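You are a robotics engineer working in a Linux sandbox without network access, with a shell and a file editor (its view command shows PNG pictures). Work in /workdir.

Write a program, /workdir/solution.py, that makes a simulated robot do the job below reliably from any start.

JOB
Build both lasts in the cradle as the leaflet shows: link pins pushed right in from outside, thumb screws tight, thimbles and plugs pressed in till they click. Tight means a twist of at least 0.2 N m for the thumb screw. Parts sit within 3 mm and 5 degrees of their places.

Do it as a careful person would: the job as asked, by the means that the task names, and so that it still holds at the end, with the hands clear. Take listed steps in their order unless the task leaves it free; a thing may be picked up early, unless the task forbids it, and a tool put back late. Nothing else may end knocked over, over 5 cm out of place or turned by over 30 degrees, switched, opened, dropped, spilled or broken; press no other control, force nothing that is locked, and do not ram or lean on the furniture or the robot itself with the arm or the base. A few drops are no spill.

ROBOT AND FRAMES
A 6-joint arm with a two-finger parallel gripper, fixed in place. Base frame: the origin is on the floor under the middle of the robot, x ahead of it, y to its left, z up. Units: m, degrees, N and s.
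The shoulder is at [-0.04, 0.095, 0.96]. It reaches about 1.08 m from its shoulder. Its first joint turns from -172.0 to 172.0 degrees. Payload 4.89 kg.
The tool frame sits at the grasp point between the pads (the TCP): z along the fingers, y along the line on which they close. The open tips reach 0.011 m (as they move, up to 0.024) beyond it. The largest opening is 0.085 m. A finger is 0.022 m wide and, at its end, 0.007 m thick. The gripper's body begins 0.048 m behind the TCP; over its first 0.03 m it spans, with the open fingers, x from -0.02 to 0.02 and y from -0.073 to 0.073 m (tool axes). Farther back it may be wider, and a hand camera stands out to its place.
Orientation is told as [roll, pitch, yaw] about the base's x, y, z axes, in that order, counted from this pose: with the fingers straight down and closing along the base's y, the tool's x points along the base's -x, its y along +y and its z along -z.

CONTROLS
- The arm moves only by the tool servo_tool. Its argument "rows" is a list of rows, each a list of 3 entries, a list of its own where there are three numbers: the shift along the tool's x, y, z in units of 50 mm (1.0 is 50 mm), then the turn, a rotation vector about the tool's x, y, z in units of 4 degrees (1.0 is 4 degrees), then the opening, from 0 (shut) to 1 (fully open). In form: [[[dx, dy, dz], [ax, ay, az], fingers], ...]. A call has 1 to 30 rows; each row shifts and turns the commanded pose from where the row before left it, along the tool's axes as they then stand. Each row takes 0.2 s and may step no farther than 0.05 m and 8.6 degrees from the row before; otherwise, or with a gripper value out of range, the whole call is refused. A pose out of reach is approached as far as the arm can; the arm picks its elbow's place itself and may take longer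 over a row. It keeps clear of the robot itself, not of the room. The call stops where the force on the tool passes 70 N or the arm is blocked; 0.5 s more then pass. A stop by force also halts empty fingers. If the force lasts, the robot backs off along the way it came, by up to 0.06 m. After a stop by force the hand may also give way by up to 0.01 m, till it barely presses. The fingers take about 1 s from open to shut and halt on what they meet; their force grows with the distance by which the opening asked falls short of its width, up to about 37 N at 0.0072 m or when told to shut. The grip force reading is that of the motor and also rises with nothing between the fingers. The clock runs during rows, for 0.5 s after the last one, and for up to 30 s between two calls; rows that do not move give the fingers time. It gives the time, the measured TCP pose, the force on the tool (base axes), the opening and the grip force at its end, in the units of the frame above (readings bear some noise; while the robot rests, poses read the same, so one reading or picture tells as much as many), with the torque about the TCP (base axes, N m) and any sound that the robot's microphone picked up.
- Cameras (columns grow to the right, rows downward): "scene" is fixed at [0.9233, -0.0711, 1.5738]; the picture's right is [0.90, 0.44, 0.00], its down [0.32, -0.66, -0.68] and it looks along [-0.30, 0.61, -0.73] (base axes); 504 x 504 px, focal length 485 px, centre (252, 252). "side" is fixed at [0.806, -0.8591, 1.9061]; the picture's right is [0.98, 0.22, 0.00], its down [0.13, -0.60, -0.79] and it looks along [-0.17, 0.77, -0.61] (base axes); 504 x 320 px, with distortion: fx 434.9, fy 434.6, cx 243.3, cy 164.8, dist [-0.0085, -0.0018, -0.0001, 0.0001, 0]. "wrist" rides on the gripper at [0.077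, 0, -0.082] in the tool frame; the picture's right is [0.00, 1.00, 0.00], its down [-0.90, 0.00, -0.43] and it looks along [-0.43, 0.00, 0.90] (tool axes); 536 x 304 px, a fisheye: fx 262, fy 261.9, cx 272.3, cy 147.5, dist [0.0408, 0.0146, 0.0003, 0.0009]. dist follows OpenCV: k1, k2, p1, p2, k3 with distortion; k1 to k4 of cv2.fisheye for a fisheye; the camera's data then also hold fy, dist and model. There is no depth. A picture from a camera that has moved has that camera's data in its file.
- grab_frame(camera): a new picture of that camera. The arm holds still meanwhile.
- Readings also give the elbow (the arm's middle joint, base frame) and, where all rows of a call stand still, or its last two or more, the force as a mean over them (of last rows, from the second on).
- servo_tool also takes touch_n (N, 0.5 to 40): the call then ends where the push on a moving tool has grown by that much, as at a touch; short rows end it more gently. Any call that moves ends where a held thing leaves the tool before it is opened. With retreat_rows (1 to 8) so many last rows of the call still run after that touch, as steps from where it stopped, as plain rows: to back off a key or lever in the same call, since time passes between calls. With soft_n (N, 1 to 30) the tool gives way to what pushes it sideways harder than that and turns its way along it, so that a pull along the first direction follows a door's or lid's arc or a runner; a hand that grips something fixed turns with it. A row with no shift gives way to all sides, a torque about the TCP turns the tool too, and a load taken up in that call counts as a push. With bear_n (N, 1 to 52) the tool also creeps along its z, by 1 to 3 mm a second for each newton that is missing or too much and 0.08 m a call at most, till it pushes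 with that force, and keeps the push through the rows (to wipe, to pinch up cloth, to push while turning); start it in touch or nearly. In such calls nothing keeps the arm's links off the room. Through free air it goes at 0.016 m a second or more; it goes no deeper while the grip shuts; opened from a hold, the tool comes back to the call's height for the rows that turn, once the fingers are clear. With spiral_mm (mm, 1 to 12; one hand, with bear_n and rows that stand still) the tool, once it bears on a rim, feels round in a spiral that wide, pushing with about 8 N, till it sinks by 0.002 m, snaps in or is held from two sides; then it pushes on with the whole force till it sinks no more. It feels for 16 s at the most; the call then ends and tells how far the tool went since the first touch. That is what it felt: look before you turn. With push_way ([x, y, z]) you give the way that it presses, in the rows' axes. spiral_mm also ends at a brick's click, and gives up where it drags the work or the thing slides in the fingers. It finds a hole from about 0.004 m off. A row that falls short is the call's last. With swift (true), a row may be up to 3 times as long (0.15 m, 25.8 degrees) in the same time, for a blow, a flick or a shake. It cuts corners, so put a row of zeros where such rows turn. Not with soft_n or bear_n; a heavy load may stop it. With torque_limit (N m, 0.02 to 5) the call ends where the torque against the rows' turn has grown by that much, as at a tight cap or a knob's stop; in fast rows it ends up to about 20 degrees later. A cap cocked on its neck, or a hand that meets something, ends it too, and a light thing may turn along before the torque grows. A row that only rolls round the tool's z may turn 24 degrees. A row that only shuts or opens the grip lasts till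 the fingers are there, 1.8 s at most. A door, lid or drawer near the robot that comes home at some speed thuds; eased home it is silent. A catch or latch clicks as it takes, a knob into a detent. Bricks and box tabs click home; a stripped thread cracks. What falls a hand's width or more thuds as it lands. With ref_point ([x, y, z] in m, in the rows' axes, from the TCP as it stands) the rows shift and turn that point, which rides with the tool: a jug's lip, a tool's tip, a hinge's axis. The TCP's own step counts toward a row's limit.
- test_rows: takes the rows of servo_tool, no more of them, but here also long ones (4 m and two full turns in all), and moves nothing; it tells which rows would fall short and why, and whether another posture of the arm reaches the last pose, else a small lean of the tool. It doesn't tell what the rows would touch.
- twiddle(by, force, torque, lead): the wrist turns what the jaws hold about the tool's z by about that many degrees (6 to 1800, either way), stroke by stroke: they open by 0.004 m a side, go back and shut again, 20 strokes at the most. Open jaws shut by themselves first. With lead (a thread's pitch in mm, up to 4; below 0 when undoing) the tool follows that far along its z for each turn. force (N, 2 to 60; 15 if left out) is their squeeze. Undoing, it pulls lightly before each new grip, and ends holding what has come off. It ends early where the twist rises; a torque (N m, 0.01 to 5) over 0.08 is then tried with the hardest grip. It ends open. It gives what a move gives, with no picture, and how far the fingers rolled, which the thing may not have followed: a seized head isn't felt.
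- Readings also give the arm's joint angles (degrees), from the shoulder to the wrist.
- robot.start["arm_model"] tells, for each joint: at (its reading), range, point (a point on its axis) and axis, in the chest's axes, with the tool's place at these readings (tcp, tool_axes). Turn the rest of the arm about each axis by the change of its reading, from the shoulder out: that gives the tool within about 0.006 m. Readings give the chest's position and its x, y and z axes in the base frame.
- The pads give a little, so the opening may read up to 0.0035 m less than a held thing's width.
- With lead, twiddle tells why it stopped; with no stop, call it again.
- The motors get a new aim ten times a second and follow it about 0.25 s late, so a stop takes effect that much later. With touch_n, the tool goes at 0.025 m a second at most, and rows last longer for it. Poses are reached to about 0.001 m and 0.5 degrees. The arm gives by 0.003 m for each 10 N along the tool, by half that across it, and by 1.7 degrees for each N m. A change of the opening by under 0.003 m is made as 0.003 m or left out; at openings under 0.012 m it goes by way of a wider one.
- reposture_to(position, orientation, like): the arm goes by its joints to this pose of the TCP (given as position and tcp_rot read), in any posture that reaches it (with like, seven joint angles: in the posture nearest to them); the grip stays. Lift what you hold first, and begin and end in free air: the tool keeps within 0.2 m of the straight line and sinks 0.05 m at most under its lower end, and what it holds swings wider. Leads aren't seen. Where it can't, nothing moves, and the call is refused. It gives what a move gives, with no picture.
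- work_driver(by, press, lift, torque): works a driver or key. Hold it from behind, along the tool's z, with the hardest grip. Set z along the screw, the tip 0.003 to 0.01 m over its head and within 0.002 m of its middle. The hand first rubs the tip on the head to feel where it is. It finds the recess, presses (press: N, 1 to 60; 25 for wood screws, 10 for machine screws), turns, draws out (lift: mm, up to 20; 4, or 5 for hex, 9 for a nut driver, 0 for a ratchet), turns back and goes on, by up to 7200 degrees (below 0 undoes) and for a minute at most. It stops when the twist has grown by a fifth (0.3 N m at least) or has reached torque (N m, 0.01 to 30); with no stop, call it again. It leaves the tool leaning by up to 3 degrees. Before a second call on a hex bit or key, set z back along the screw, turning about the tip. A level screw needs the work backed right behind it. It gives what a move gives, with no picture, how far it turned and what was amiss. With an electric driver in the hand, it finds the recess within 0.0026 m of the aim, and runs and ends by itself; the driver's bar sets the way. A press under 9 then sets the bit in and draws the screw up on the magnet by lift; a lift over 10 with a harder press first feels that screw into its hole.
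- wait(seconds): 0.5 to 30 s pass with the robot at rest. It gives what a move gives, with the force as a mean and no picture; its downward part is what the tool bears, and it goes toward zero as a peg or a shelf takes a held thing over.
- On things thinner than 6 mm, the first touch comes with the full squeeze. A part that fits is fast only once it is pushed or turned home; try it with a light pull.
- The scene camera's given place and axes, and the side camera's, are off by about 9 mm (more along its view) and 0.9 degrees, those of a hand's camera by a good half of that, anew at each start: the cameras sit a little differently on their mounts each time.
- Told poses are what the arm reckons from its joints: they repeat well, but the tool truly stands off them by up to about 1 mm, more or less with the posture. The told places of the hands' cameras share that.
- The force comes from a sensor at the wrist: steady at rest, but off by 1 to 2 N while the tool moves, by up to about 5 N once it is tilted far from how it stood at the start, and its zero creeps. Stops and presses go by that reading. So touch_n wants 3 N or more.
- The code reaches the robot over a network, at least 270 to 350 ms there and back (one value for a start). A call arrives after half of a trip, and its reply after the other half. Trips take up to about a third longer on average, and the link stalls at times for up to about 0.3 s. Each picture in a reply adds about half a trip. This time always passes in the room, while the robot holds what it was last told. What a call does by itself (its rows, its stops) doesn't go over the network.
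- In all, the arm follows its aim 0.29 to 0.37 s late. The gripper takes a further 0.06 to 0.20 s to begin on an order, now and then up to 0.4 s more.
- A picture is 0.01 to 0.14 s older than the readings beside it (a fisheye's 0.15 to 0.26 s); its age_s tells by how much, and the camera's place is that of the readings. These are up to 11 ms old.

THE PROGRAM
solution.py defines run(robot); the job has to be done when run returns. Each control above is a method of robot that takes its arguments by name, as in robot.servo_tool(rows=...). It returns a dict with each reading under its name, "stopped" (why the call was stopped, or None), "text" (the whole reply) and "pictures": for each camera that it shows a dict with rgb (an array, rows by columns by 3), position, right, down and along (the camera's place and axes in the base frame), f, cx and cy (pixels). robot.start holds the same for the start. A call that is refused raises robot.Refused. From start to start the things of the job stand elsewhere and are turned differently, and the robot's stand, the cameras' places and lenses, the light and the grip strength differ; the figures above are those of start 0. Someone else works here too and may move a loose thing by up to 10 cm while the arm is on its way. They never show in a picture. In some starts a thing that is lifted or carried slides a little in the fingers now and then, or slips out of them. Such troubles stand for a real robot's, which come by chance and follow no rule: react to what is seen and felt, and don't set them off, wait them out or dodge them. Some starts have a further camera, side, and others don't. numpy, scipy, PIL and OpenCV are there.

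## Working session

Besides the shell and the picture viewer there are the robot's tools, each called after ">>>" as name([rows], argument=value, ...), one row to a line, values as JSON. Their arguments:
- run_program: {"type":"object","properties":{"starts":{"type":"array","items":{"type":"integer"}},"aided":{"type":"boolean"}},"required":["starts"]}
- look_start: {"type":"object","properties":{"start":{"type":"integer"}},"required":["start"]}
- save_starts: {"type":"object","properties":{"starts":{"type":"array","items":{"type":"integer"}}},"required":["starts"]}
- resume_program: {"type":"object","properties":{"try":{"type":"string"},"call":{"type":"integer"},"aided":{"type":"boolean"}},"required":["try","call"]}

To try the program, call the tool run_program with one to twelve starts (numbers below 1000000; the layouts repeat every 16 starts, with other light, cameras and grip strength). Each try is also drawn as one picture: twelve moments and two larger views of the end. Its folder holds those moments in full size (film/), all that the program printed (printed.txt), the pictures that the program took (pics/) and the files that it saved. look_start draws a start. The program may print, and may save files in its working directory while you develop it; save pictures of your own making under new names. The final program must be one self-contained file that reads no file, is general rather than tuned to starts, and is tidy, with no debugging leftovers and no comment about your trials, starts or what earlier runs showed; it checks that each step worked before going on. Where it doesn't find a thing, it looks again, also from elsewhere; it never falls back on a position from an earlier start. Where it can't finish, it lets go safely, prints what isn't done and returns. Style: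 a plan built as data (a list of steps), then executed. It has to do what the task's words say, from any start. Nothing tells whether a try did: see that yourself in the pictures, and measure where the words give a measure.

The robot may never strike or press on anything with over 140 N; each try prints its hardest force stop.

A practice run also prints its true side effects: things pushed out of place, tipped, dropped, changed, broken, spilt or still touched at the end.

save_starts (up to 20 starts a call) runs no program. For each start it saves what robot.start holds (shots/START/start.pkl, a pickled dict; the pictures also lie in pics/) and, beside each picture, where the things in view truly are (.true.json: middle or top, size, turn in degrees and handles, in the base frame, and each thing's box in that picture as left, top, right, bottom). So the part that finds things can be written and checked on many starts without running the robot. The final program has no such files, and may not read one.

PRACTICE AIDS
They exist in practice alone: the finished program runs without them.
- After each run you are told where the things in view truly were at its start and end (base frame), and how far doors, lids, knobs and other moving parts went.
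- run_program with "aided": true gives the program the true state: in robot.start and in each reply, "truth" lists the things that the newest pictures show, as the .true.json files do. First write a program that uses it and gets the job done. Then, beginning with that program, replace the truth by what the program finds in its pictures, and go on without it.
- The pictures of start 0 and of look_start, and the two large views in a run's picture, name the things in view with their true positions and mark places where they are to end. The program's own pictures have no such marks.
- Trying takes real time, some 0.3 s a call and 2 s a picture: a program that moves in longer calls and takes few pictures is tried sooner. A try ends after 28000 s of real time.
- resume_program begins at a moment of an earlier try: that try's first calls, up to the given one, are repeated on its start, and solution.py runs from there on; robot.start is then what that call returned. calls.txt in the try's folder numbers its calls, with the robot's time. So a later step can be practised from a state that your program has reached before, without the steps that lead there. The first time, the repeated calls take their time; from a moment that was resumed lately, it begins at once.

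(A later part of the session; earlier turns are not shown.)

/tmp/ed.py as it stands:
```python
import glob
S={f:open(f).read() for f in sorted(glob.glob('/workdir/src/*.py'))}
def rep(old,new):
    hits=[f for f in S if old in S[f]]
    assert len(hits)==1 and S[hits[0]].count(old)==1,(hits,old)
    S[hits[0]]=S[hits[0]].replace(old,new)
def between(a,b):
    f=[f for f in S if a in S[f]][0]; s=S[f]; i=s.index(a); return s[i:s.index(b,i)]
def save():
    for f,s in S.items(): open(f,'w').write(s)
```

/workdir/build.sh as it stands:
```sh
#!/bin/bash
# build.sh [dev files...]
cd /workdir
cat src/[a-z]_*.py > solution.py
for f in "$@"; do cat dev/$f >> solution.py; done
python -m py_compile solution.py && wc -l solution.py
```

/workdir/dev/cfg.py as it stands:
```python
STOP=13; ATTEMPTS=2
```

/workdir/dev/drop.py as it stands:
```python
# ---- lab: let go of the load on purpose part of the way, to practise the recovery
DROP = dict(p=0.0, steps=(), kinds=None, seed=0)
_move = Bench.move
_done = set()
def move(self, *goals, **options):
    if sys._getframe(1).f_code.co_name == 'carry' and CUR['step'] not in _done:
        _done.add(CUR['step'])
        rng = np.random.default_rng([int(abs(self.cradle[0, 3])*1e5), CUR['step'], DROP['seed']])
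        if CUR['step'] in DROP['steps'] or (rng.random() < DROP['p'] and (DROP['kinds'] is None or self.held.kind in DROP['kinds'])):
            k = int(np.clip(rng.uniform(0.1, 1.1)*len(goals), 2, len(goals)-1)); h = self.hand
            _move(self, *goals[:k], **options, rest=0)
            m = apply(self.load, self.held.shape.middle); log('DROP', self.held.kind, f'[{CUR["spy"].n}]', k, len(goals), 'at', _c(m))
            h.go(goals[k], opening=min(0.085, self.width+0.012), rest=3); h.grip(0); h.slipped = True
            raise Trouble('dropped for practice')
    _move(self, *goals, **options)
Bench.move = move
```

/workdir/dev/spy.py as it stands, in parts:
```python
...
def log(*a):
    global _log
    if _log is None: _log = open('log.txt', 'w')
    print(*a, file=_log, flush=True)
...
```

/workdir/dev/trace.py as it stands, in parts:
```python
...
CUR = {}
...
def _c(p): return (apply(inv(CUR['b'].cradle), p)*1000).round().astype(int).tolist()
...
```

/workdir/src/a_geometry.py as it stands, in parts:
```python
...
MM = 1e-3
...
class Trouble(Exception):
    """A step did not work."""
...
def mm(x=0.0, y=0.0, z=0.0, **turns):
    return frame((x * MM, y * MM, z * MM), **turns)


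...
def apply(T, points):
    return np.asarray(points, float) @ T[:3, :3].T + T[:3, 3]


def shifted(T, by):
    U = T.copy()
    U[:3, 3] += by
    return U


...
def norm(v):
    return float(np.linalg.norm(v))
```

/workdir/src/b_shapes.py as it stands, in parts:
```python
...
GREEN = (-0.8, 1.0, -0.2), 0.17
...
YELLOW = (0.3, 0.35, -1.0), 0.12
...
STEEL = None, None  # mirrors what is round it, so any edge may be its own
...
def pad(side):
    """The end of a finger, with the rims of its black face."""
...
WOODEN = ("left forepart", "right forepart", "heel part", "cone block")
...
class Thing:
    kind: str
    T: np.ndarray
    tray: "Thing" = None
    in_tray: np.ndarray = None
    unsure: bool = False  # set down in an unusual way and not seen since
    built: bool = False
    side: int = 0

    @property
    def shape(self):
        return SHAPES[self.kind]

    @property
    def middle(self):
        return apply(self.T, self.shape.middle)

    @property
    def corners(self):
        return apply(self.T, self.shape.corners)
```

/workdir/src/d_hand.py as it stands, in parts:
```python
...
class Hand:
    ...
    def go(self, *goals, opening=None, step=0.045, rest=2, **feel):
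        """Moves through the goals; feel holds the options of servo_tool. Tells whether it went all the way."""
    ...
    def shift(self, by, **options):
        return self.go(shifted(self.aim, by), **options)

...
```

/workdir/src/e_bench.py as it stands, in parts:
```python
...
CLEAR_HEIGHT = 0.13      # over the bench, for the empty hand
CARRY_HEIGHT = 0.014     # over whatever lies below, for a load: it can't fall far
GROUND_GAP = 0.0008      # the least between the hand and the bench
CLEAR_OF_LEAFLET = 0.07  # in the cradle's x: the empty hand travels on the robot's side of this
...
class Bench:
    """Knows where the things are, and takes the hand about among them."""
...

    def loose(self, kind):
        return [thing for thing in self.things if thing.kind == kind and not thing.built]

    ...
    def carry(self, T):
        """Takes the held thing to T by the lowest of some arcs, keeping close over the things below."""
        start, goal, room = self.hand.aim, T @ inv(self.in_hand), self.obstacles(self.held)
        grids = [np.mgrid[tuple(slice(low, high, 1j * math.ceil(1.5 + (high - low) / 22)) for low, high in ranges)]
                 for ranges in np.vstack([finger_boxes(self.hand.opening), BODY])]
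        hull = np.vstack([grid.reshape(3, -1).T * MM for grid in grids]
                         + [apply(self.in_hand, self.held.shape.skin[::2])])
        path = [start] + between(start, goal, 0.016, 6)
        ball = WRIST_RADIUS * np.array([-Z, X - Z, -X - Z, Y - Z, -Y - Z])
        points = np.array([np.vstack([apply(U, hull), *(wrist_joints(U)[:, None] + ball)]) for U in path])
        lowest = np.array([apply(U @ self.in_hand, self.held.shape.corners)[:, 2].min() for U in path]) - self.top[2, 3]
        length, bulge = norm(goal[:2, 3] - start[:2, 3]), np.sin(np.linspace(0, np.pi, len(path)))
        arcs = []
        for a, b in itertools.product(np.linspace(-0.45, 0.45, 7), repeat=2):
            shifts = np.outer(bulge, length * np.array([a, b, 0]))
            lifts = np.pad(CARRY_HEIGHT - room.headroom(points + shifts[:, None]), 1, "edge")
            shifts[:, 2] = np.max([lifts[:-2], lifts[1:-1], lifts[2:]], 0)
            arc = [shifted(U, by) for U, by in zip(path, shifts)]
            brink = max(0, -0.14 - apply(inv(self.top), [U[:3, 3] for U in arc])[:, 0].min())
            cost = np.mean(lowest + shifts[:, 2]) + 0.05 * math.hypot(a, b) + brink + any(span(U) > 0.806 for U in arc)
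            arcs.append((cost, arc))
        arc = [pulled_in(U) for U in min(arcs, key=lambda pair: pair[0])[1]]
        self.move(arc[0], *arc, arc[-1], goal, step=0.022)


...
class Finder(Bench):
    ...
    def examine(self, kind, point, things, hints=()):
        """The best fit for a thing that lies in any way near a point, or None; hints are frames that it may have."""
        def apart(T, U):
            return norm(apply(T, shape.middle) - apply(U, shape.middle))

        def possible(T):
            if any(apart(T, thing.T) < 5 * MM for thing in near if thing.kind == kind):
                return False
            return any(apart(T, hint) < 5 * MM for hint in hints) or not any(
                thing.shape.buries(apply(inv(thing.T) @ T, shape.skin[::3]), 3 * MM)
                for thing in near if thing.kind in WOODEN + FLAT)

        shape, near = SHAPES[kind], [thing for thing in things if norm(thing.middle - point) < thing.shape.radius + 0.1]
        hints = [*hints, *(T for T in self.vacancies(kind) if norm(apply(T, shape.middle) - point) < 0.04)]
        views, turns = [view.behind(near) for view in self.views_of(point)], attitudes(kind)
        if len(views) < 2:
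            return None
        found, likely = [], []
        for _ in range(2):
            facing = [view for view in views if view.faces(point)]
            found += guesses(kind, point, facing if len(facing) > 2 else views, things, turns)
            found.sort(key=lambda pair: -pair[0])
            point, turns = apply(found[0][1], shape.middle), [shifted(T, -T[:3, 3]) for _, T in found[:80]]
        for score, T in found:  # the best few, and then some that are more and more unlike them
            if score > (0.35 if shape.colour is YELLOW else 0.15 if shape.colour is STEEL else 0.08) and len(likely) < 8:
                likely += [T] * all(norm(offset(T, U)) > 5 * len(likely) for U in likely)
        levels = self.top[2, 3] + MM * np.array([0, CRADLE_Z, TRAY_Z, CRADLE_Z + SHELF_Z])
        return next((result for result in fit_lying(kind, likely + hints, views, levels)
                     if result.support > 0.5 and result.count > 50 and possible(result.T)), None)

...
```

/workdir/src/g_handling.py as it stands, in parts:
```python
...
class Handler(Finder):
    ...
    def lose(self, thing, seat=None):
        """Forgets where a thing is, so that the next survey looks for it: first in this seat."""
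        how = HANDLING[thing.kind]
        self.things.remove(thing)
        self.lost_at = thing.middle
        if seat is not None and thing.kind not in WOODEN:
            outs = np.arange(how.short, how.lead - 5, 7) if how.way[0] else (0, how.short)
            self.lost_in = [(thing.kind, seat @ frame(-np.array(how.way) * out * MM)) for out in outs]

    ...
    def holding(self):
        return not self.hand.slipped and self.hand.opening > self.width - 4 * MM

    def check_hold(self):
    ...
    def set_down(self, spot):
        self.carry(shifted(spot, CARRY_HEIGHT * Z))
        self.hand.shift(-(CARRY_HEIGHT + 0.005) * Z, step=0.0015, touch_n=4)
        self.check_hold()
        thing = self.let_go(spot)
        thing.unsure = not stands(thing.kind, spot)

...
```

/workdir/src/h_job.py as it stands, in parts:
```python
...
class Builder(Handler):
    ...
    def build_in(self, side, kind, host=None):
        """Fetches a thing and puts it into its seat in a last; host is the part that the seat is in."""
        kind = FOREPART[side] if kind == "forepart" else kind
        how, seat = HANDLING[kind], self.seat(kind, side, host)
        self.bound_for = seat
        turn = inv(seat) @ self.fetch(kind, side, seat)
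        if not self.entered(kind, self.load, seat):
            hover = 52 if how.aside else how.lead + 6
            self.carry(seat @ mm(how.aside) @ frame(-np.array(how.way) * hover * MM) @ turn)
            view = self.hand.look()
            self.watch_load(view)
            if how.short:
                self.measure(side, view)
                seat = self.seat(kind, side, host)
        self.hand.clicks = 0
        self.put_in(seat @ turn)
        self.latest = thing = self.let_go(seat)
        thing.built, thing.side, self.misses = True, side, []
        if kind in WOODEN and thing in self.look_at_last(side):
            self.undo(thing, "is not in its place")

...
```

View /tmp/v.png

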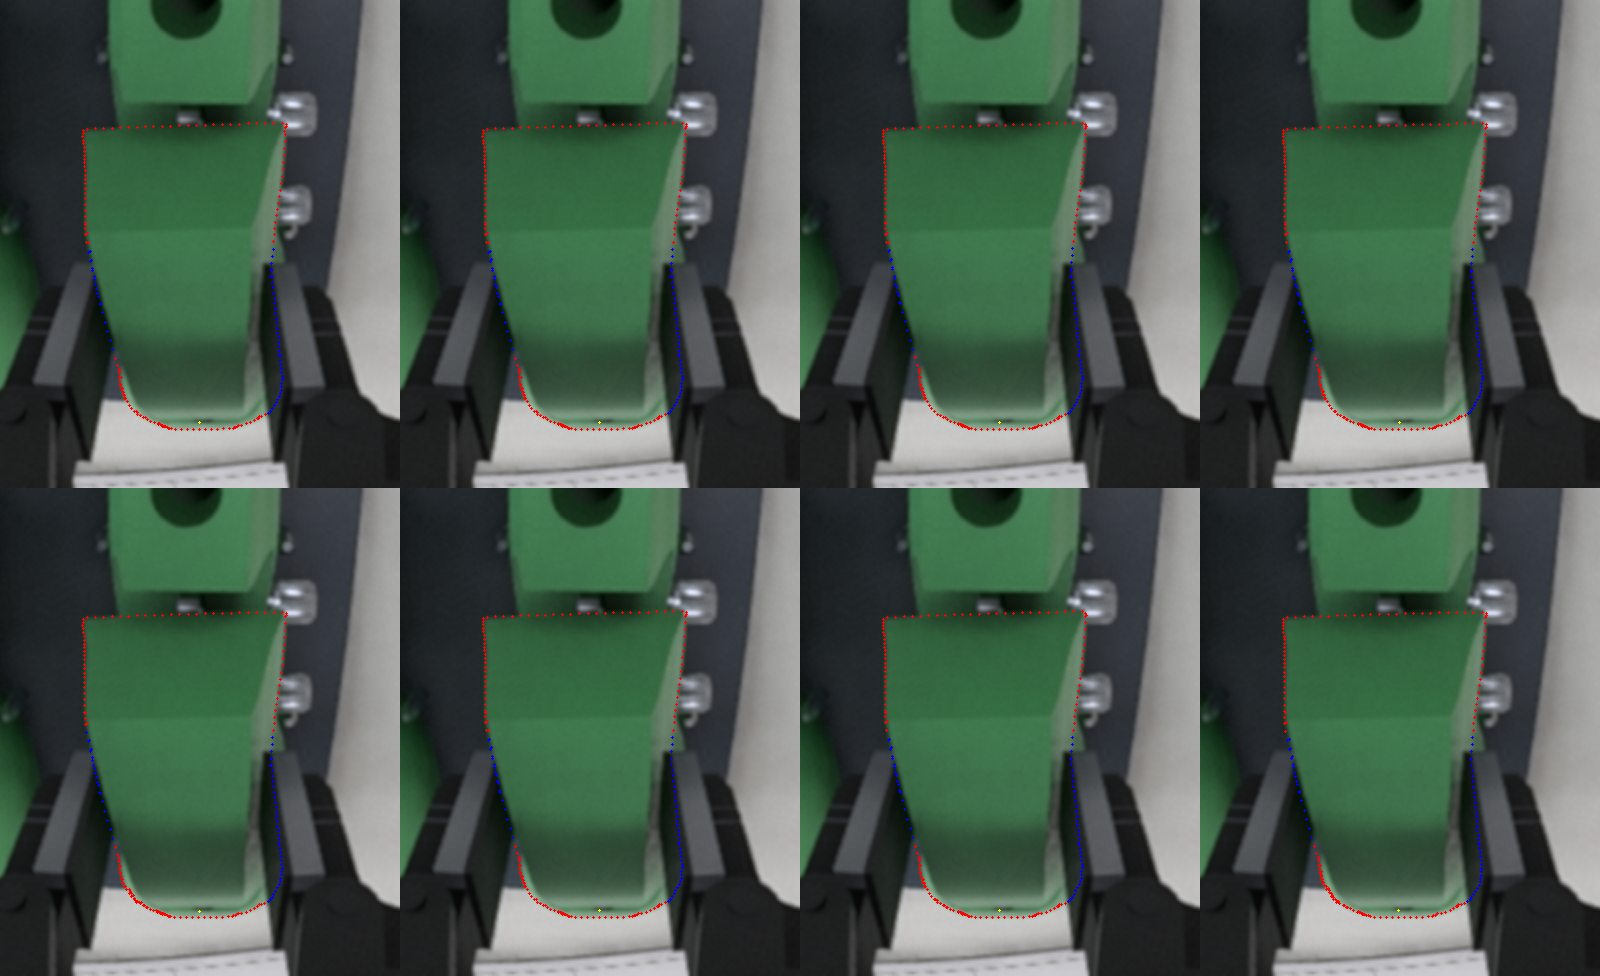

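```bash
cd /workdir; python - <<'E'
exec(open('/tmp/ed.py').read())
rep("if score > (0.35 if shape.colour is YELLOW else 0.15 if shape.colour is STEEL else 0.08) and len(likely) < 8:","if score > least_score and len(likely) < 8:")
rep('''        found, likely = [], []
''','''        found, likely = [], []
        least_score, least_count = {GREEN: (0.08, 150), STEEL: (0.15, 50), YELLOW: (0.35, 50)}[shape.colour]
''')
rep("result.support > 0.5 and result.count > 50 and possible","result.support > 0.5 and result.count > least_count and possible")
rep('''        return not self.hand.slipped and self.hand.opening > self.width - 4 * MM
''','''        """Whether the load is still there. A wooden part tapers, so the fingers close a little if it slides."""
        return not self.hand.slipped and self.hand.opening > self.width - (12 if self.held.kind in WOODEN else 4) * MM
''')
rep('''        if seat is not None and thing.kind not in WOODEN:
            outs = np.arange(how.short, how.lead - 5, 7) if how.way[0] else (0, how.short)
''','''        if seat is not None:
            outs = np.arange(how.short, how.lead - 5, 7) if how.way[0] else {0, how.short}
''')
rep('''CARRY_HEIGHT = 0.014     # over whatever lies below, for a load: it can't fall far
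''','')
rep('''    def loose(self, kind):''','''    @property
    def carry_height(self):
        """How high the load goes over what lies below: it can't fall far, and a heavy one may slide down a little."""
        return 0.026 if self.held.kind in WOODEN else 0.014

    def loose(self, kind):''')
rep("np.pad(CARRY_HEIGHT - room","np.pad(self.carry_height - room")
rep('''        self.carry(shifted(spot, CARRY_HEIGHT * Z))
        self.hand.shift(-(CARRY_HEIGHT + 0.005) * Z''','''        self.carry(shifted(spot, self.carry_height * Z))
        self.hand.shift(-(self.carry_height + 0.005) * Z''')
rep("hover = 52 if how.aside else how.lead + 6","hover = 52 if kind in WOODEN else how.lead + 6")
save()
E
grep -n CARRY_HEIGHT src/*.py dev/drop.py dev/trace.py; awk 'length>120' src/*.py; diff -r dev/src_035 src
```

```text
diff -r dev/src_035/c_vision.py src/c_vision.py
54,55c54,55
<     def sees(self, Q):
<         """Whether the way to points given in the camera's frame is free."""
---
>     def sees(self, Q, colour=None):
>         """Whether the way to points given in the camera's frame is free; green ones don't show before green."""
58c58,59
<             free &= shape.hit(camera[:3, 3], Q @ camera[:3, :3].T) > 0.995
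---
>             hit = shape.hit(camera[:3, 3], Q @ camera[:3, :3].T)
>             free &= np.isinf(hit) if shape.colour is colour is GREEN else hit > 0.995
114c115,116
<     shown = view.shows(uv) & view.shows(uv + 3 * across) & view.shows(uv - 3 * across) & view.sees(apply(seen, points))
---
>     shown = view.shows(uv) & view.shows(uv + 3 * across) & view.shows(uv - 3 * across)
>     shown &= view.sees(apply(seen, points), colour)
diff -r dev/src_035/e_bench.py src/e_bench.py
4d3
< CARRY_HEIGHT = 0.014     # over whatever lies below, for a load: it can't fall far
71a71,75
>     @property
>     def carry_height(self):
>         """How high the load goes over what lies below: it can't fall far, and a heavy one may slide down a little."""
>         return 0.026 if self.held.kind in WOODEN else 0.014
> 
120c124
<             lifts = np.pad(CARRY_HEIGHT - room.headroom(points + shifts[:, None]), 1, "edge")
---
>             lifts = np.pad(self.carry_height - room.headroom(points + shifts[:, None]), 1, "edge")
230a235
>         least_score, least_count = {GREEN: (0.08, 150), STEEL: (0.15, 50), YELLOW: (0.35, 50)}[shape.colour]
237c242
<             if score > (0.15 if shape.colour is STEEL else 0.35) and len(likely) < 8:
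---
>             if score > least_score and len(likely) < 8:
241c246
<                      if result.support > 0.5 and result.count > 50 and possible(result.T)), None)
---
>                      if result.support > 0.5 and result.count > least_count and possible(result.T)), None)
diff -r dev/src_035/g_handling.py src/g_handling.py
18,19c18,19
<         if seat is not None and thing.kind not in WOODEN:
<             outs = np.arange(how.short, how.lead - 5, 7) if how.way[0] else (0, how.short)
---
>         if seat is not None:
>             outs = np.arange(how.short, how.lead - 5, 7) if how.way[0] else {0, how.short}
76c76,77
<         return not self.hand.slipped and self.hand.opening > self.width - 4 * MM
---
>         """Whether the load is still there. A wooden part tapers, so the fingers close a little if it slides."""
>         return not self.hand.slipped and self.hand.opening > self.width - (12 if self.held.kind in WOODEN else 4) * MM
160,161c161,162
<         self.carry(shifted(spot, CARRY_HEIGHT * Z))
<         self.hand.shift(-(CARRY_HEIGHT + 0.005) * Z, step=0.0015, touch_n=4)
---
>         self.carry(shifted(spot, self.carry_height * Z))
>         self.hand.shift(-(self.carry_height + 0.005) * Z, step=0.0015, touch_n=4)
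diff -r dev/src_035/h_job.py src/h_job.py
80c80
<             hover = 52 if how.aside else how.lead + 6
---
>             hover = 52 if kind in WOODEN else how.lead + 6
```

```bash
cd /workdir; cat > dev/drop2.py <<'E'
# ---- lab: let go of the load on purpose over the lasts, to practise the recovery
DROP = dict(steps=(12, 13), times=3, seed=0)
_move = Bench.move
_done = Counter()
def move(self, *goals, **options):
    if sys._getframe(1).f_code.co_name == 'carry' and sys._getframe(2).f_code.co_name == 'build_in' and CUR['step'] in DROP['steps'] and _done[CUR['step']] < DROP['times']:
        _done[CUR['step']] += 1
        rng = np.random.default_rng([int(abs(self.cradle[0, 3])*1e5), CUR['step'], DROP['seed'], _done[CUR['step']]]); h = self.hand
        ds = np.array([norm((g-goals[-1])[:2, 3]) for g in goals]); want = rng.choice([0, 0.012, 0.025, 0.04, 0.055, 0.07])
        k = max(2, int(np.flatnonzero(ds <= want + 1e-6)[0]))
        _move(self, *goals[:k+1], **options)
        h.go(shifted(h.aim, 0.003*Z) @ mm(rng.uniform(-4, 4), rng.uniform(-3, 3), yaw=rng.uniform(-5, 5)))
        m = apply(self.load, self.held.shape.middle); log('DROP', self.held.kind, f'[{CUR["spy"].n}]', k, len(goals), 'at', _c(m))
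        h.go(opening=min(0.085, self.width+0.014), rest=3); h.slipped = True
        raise Trouble('dropped for practice')
    _move(self, *goals, **options)
Bench.move = move
E
echo "STOP=14; ATTEMPTS=7" > dev/cfg.py; ./build.sh spy.py trace.py drop2.py cfg.py
```

```text
2065 solution.py
```

>>> run_program(starts=[71,72,73,74,75,76], aided=true)

```text
start 71: the program ran to its end; ended at 4508 s after 1286 calls; force stops 0; side effects: none; picture: runs/037_start71/film.png
truly, at the start (base frame, m): left forepart middle [0.444, 0.755, 0.768], turned 38.0 degrees; heel part middle [0.293, 0.588, 0.787], turned -119.0 degrees; cone block middle [0.361, 0.854, 0.763], turned 31.0 degrees; link plate middle [0.236, 0.7, 0.772], turned 67.0 degrees; link pin middle [0.144, 0.732, 0.774], turned -23.0 degrees; link pin middle [0.186, 0.714, 0.774], turned -23.0 degrees; right forepart middle [0.743, 0.476, 0.768], turned 51.0 degrees; heel part middle [0.374, 0.417, 0.787], turned 120.0 degrees; cone block middle [0.848, 0.418, 0.763], turned 35.0 degrees; link plate middle [0.683, 0.228, 0.772], turned 53.0 degrees; link pin middle [0.602, 0.28, 0.774], turned -37.0 degrees; link pin middle [0.638, 0.253, 0.774], turned -37.0 degrees; thumb screw middle [0.179, 0.806, 0.774], turned -23.0 degrees; steel thimble middle [0.222, 0.788, 0.764], turned -23.0 degrees; size plug middle [0.263, 0.77, 0.763], turned -23.0 degrees; thumb screw middle [0.653, 0.344, 0.774], turned -37.0 degrees
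truly, at the end (base frame, m): left forepart middle [0.528, 0.647, 0.776], turned 46.0 degrees; heel part middle [0.44, 0.56, 0.795], turned 45.0 degrees; cone block middle [0.484, 0.603, 0.821], turned 46.0 degrees; link plate middle [0.474, 0.594, 0.792], turned 45.0 degrees; link pin middle [0.478, 0.615, 0.783], turned -134.0 degrees; link pin middle [0.454, 0.588, 0.783], turned -135.0 degrees; right forepart middle [0.611, 0.563, 0.776], turned 45.0 degrees; heel part middle [0.523, 0.475, 0.795], turned 45.0 degrees; cone block middle [0.696, 0.443, 0.755], turned 16.0 degrees; link plate middle [0.558, 0.509, 0.792], turned 44.0 degrees; link pin middle [0.551, 0.489, 0.783], turned 46.0 degrees; link pin middle [0.581, 0.512, 0.783], turned 45.0 degrees; thumb screw middle [0.162, 0.815, 0.774], turned -22.0 degrees; steel thimble middle [0.206, 0.797, 0.764], turned -23.0 degrees; size plug middle [0.247, 0.779, 0.763], turned -23.0 degrees; thumb screw middle [0.824, 0.368, 0.749], turned 3.0 degrees
Trouble: the arm did not get to where it was sent (stopped in row 6: the held thing left the tool; the commanded pose is now the measured one)
Trouble: dropped for practice
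Trouble: dropped for practice
Trouble: the arm did not get to where it was sent (stopped in row 3: the held thing left the tool; the commanded pose is now the measured one)
Trouble: the arm did not get to where it was sent (stopped in row 3: the held thing left the tool; the commanded pose is now the measured one)
Trouble: dropped for practice
Trouble: the fingers met something on their way to the cone block
Trouble: dropped for practice
Trouble: the cone block does not come to lie so that it can be built in
Trouble: the cone block does not come to lie so that it can be built in
Trouble: the arm did not get to where it was sent (stopped in row 8: the held thing left the tool; the commanded pose is now the measured one)
Trouble: the cone block can't be gripped where it lies
Trouble: the cone block can't be gripped where it lies
Trouble: the cone block can't be gripped where it lies
NOT DONE set on the right cone block

start 72: the program ran to its end; ended at 2170 s after 600 calls; force stops 0; side effects: none; picture: runs/037_start72/film.png
truly, at the start (base frame, m): left forepart middle [0.455, 0.703, 0.768], turned 47.0 degrees; heel part middle [0.364, 0.591, 0.787], turned 39.0 degrees; cone block middle [0.396, 0.839, 0.763], turned 18.0 degrees; link plate middle [0.284, 0.677, 0.772], turned 59.0 degrees; link pin middle [0.197, 0.721, 0.774], turned -31.0 degrees; link pin middle [0.237, 0.697, 0.774], turned -31.0 degrees; right forepart middle [0.734, 0.418, 0.768], turned 49.0 degrees; heel part middle [0.615, 0.275, 0.787], turned 73.0 degrees; cone block middle [0.882, 0.421, 0.763], turned 37.0 degrees; link plate middle [0.773, 0.143, 0.772], turned 41.0 degrees; link pin middle [0.705, 0.212, 0.774], turned -49.0 degrees; link pin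 middle [0.735, 0.177, 0.774], turned -49.0 degrees; thumb screw middle [0.242, 0.79, 0.774], turned -31.0 degrees; steel thimble middle [0.282, 0.766, 0.764], turned -31.0 degrees; size plug middle [0.321, 0.743, 0.763], turned -31.0 degrees; thumb screw middle [0.769, 0.263, 0.774], turned -49.0 degrees
truly, at the end (base frame, m): left forepart middle [0.563, 0.611, 0.776], turned 45.0 degrees; heel part middle [0.475, 0.524, 0.795], turned 45.0 degrees; cone block middle [0.392, 0.633, 0.755], turned 11.0 degrees; link plate middle [0.509, 0.558, 0.792], turned 45.0 degrees; link pin middle [0.514, 0.579, 0.783], turned -135.0 degrees; link pin middle [0.488, 0.552, 0.783], turned -135.0 degrees; right forepart middle [0.646, 0.528, 0.776], turned 45.0 degrees; heel part middle [0.56, 0.44, 0.795], turned 45.0 degrees; cone block middle [0.882, 0.421, 0.763], turned 37.0 degrees; link plate middle [0.593, 0.474, 0.792], turned 45.0 degrees; link pin middle [0.588, 0.454, 0.783], turned 46.0 degrees; link pin middle [0.614, 0.478, 0.783], turned 44.0 degrees; thumb screw middle [0.242, 0.79, 0.774], turned -31.0 degrees; steel thimble middle [0.282, 0.766, 0.764], turned -31.0 degrees; size plug middle [0.32, 0.743, 0.763], turned -31.0 degrees; thumb screw middle [0.769, 0.263, 0.774], turned -49.0 degrees
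Trouble: the fingers did not close on the cone block
Trouble: dropped for practice
Trouble: the cone block can't be gripped where it lies
Trouble: the cone block can't be gripped where it lies
Trouble: the cone block can't be gripped where it lies
Trouble: the cone block can't be gripped where it lies
Trouble: the cone block can't be gripped where it lies
NOT DONE set on the left cone block

start 73: the program ran to its end; ended at 2256 s after 651 calls; force stops 0; side effects: none; picture: runs/037_start73/film.png
truly, at the start (base frame, m): left forepart middle [0.444, 0.706, 0.768], turned 42.0 degrees; heel part middle [0.296, 0.554, 0.787], turned 27.0 degrees; cone block middle [0.354, 0.806, 0.763], turned 34.0 degrees; link plate middle [0.242, 0.626, 0.772], turned 53.0 degrees; link pin middle [0.161, 0.678, 0.774], turned -37.0 degrees; link pin middle [0.198, 0.65, 0.774], turned -37.0 degrees; right forepart middle [0.726, 0.409, 0.768], turned 47.0 degrees; heel part middle [0.623, 0.313, 0.787], turned -136.0 degrees; cone block middle [0.815, 0.294, 0.763], turned 72.0 degrees; link plate middle [0.716, 0.084, 0.772], turned 47.0 degrees; link pin middle [0.64, 0.144, 0.774], turned -43.0 degrees; link pin middle [0.674, 0.113, 0.774], turned -43.0 degrees; thumb screw middle [0.212, 0.742, 0.774], turned -37.0 degrees; steel thimble middle [0.25, 0.714, 0.764], turned -37.0 degrees; size plug middle [0.286, 0.687, 0.763], turned -37.0 degrees; thumb screw middle [0.698, 0.203, 0.774], turned -43.0 degrees
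truly, at the end (base frame, m): left forepart middle [0.528, 0.576, 0.776], turned 45.0 degrees; heel part middle [0.44, 0.489, 0.795], turned 45.0 degrees; cone block middle [0.378, 0.622, 0.755], turned 25.0 degrees; link plate middle [0.474, 0.524, 0.792], turned 45.0 degrees; link pin middle [0.478, 0.544, 0.783], turned -134.0 degrees; link pin middle [0.454, 0.517, 0.783], turned -135.0 degrees; right forepart middle [0.61, 0.494, 0.776], turned 45.0 degrees; heel part middle [0.524, 0.405, 0.795], turned 45.0 degrees; cone block middle [0.815, 0.294, 0.763], turned 72.0 degrees; link plate middle [0.558, 0.439, 0.792], turned 45.0 degrees; link pin middle [0.552, 0.419, 0.783], turned 47.0 degrees; link pin middle [0.579, 0.444, 0.783], turned 44.0 degrees; thumb screw middle [0.212, 0.742, 0.774], turned -37.0 degrees; steel thimble middle [0.25, 0.714, 0.764], turned -37.0 degrees; size plug middle [0.285, 0.687, 0.763], turned -37.0 degrees; thumb screw middle [0.698, 0.203, 0.774], turned -43.0 degrees
Trouble: the heel part does not go in
Trouble: the arm did not get to where it was sent (None)
Trouble: dropped for practice
Trouble: dropped for practice
Trouble: dropped for practice
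Trouble: the cone block can't be gripped where it lies
Trouble: the cone block can't be gripped where it lies
Trouble: the cone block can't be gripped where it lies
Trouble: the cone block can't be gripped where it lies
NOT DONE set on the left cone block

start 74: the program ran to its end; ended at 2488 s after 665 calls; force stops 0; side effects: none; picture: runs/037_start74/film.png
truly, at the start (base frame, m): left forepart middle [0.478, 0.717, 0.768], turned 49.0 degrees; heel part middle [0.366, 0.607, 0.787], turned 48.0 degrees; cone block middle [0.373, 0.844, 0.763], turned 78.0 degrees; link plate middle [0.27, 0.662, 0.772], turned 57.0 degrees; link pin middle [0.185, 0.708, 0.774], turned -33.0 degrees; link pin middle [0.224, 0.683, 0.774], turned -33.0 degrees; right forepart middle [0.768, 0.474, 0.768], turned 44.0 degrees; heel part middle [0.625, 0.309, 0.787], turned -133.0 degrees; cone block middle [0.881, 0.417, 0.763], turned 43.0 degrees; link plate middle [0.751, 0.133, 0.772], turned 34.0 degrees; link pin middle [0.691, 0.208, 0.774], turned -56.0 degrees; link pin middle [0.717, 0.17, 0.774], turned -56.0 degrees; thumb screw middle [0.232, 0.776, 0.774], turned -33.0 degrees; steel thimble middle [0.271, 0.75, 0.764], turned -33.0 degrees; size plug middle [0.309, 0.726, 0.763], turned -33.0 degrees; thumb screw middle [0.76, 0.253, 0.774], turned -56.0 degrees
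truly, at the end (base frame, m): left forepart middle [0.563, 0.611, 0.776], turned 45.0 degrees; heel part middle [0.475, 0.525, 0.795], turned 45.0 degrees; cone block middle [0.405, 0.626, 0.755], turned 14.0 degrees; link plate middle [0.509, 0.559, 0.792], turned 45.0 degrees; link pin middle [0.514, 0.579, 0.783], turned -133.0 degrees; link pin middle [0.489, 0.553, 0.783], turned -135.0 degrees; right forepart middle [0.645, 0.528, 0.776], turned 45.0 degrees; heel part middle [0.559, 0.44, 0.795], turned 45.0 degrees; cone block middle [0.881, 0.417, 0.763], turned 43.0 degrees; link plate middle [0.593, 0.474, 0.792], turned 45.0 degrees; link pin middle [0.587, 0.454, 0.783], turned 46.0 degrees; link pin middle [0.614, 0.478, 0.783], turned 43.0 degrees; thumb screw middle [0.232, 0.776, 0.774], turned -33.0 degrees; steel thimble middle [0.271, 0.75, 0.764], turned -33.0 degrees; size plug middle [0.308, 0.726, 0.763], turned -33.0 degrees; thumb screw middle [0.76, 0.253, 0.774], turned -56.0 degrees
Trouble: dropped for practice
Trouble: the cone block can't be gripped where it lies
Trouble: the cone block can't be gripped where it lies
Trouble: the cone block can't be gripped where it lies
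Trouble: the cone block can't be gripped where it lies
Trouble: the cone block can't be gripped where it lies
Trouble: the cone block can't be gripped where it lies
NOT DONE set on the left cone block

start 75: the program ran to its end; ended at 1696 s after 546 calls; force stops 0; side effects: none; picture: runs/037_start75/film.png
truly, at the start (base frame, m): left forepart middle [0.466, 0.784, 0.768], turned 49.0 degrees; heel part middle [0.381, 0.534, 0.787], turned -32.0 degrees; cone block middle [0.48, 0.959, 0.763], turned 72.0 degrees; link plate middle [0.34, 0.627, 0.772], turned 45.0 degrees; link pin middle [0.267, 0.69, 0.774], turned -45.0 degrees; link pin middle [0.299, 0.658, 0.774], turned -45.0 degrees; right forepart middle [0.751, 0.494, 0.768], turned 48.0 degrees; heel part middle [0.629, 0.359, 0.787], turned 34.0 degrees; cone block middle [0.852, 0.361, 0.763], turned 42.0 degrees; link plate middle [0.742, 0.196, 0.772], turned 47.0 degrees; link pin middle [0.667, 0.257, 0.774], turned -43.0 degrees; link pin middle [0.7, 0.225, 0.774], turned -43.0 degrees; thumb screw middle [0.326, 0.747, 0.774], turned -45.0 degrees; steel thimble middle [0.36, 0.714, 0.764], turned -45.0 degrees; size plug middle [0.392, 0.682, 0.763], turned -45.0 degrees; thumb screw middle [0.725, 0.315, 0.774], turned -43.0 degrees
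truly, at the end (base frame, m): left forepart middle [0.563, 0.681, 0.776], turned 45.0 degrees; heel part middle [0.474, 0.595, 0.795], turned 45.0 degrees; cone block middle [0.44, 0.757, 0.755], turned 34.0 degrees; link plate middle [0.509, 0.629, 0.792], turned 45.0 degrees; link pin middle [0.513, 0.649, 0.783], turned -135.0 degrees; link pin middle [0.488, 0.623, 0.783], turned -135.0 degrees; right forepart middle [0.645, 0.599, 0.776], turned 46.0 degrees; heel part middle [0.559, 0.511, 0.795], turned 45.0 degrees; cone block middle [0.852, 0.361, 0.763], turned 42.0 degrees; link plate middle [0.593, 0.545, 0.792], turned 45.0 degrees; link pin middle [0.588, 0.525, 0.783], turned 47.0 degrees; link pin middle [0.614, 0.549, 0.783], turned 44.0 degrees; thumb screw middle [0.298, 0.874, 0.749], turned -134.0 degrees; steel thimble middle [0.246, 0.819, 0.758], turned -57.0 degrees; size plug middle [0.386, 0.846, 0.751], turned -45.0 degrees; thumb screw middle [0.725, 0.315, 0.774], turned -43.0 degrees
Trouble: the heel part is not where it was
Trouble: the arm did not get to where it was sent (stopped in row 11: the held thing left the tool; the commanded pose is now the measured one)
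Trouble: the arm did not get to where it was sent (stopped in row 6: the held thing left the tool; the commanded pose is now the measured one)
Trouble: the arm did not get to where it was sent (stopped in row 5: the held thing left the tool; the commanded pose is now the measured one)
Trouble: dropped for practice
Trouble: dropped for practice
Trouble: the cone block can't be gripped where it lies
Trouble: the cone block can't be gripped where it lies
NOT DONE set on the left cone block

start 76: the program ran to its end; ended at 2485 s after 667 calls; force stops 0; side effects: none; picture: runs/037_start76/film.png
truly, at the start (base frame, m): left forepart middle [0.317, 0.45, 0.768], turned -41.0 degrees; heel part middle [0.367, 0.645, 0.787], turned 42.0 degrees; cone block middle [0.313, 0.856, 0.763], turned 42.0 degrees; link plate middle [0.192, 0.705, 0.772], turned 48.0 degrees; link pin middle [0.115, 0.765, 0.774], turned -42.0 degrees; link pin middle [0.149, 0.734, 0.774], turned -42.0 degrees; right forepart middle [0.696, 0.443, 0.768], turned 53.0 degrees; heel part middle [0.509, 0.292, 0.787], turned 41.0 degrees; cone block middle [0.781, 0.352, 0.763], turned 83.0 degrees; link plate middle [0.743, 0.122, 0.772], turned 55.0 degrees; link pin middle [0.66, 0.172, 0.774], turned -35.0 degrees; link pin middle [0.698, 0.145, 0.774], turned -35.0 degrees; thumb screw middle [0.172, 0.824, 0.774], turned -42.0 degrees; steel thimble middle [0.207, 0.793, 0.764], turned -42.0 degrees; size plug middle [0.24, 0.762, 0.763], turned -42.0 degrees; thumb screw middle [0.709, 0.238, 0.774], turned -35.0 degrees
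truly, at the end (base frame, m): left forepart middle [0.493, 0.611, 0.776], turned 45.0 degrees; heel part middle [0.404, 0.524, 0.795], turned 45.0 degrees; cone block middle [0.487, 0.509, 0.769], turned 33.0 degrees; link plate middle [0.439, 0.558, 0.792], turned 45.0 degrees; link pin middle [0.443, 0.579, 0.783], turned -134.0 degrees; link pin middle [0.418, 0.552, 0.783], turned -136.0 degrees; right forepart middle [0.575, 0.529, 0.776], turned 46.0 degrees; heel part middle [0.489, 0.439, 0.795], turned 45.0 degrees; cone block middle [0.781, 0.352, 0.763], turned 83.0 degrees; link plate middle [0.523, 0.474, 0.792], turned 45.0 degrees; link pin middle [0.518, 0.453, 0.783], turned 45.0 degrees; link pin middle [0.544, 0.479, 0.783], turned 44.0 degrees; thumb screw middle [0.172, 0.824, 0.774], turned -42.0 degrees; steel thimble middle [0.207, 0.793, 0.764], turned -42.0 degrees; size plug middle [0.24, 0.762, 0.763], turned -42.0 degrees; thumb screw middle [0.709, 0.238, 0.774], turned -35.0 degrees
Trouble: dropped for practice
Trouble: the cone block can't be gripped where it lies
Trouble: the cone block can't be gripped where it lies
Trouble: the cone block can't be gripped where it lies
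Trouble: the cone block can't be gripped where it lies
Trouble: the cone block can't be gripped where it lies
Trouble: the cone block can't be gripped where it lies
NOT DONE set on the left cone block
```

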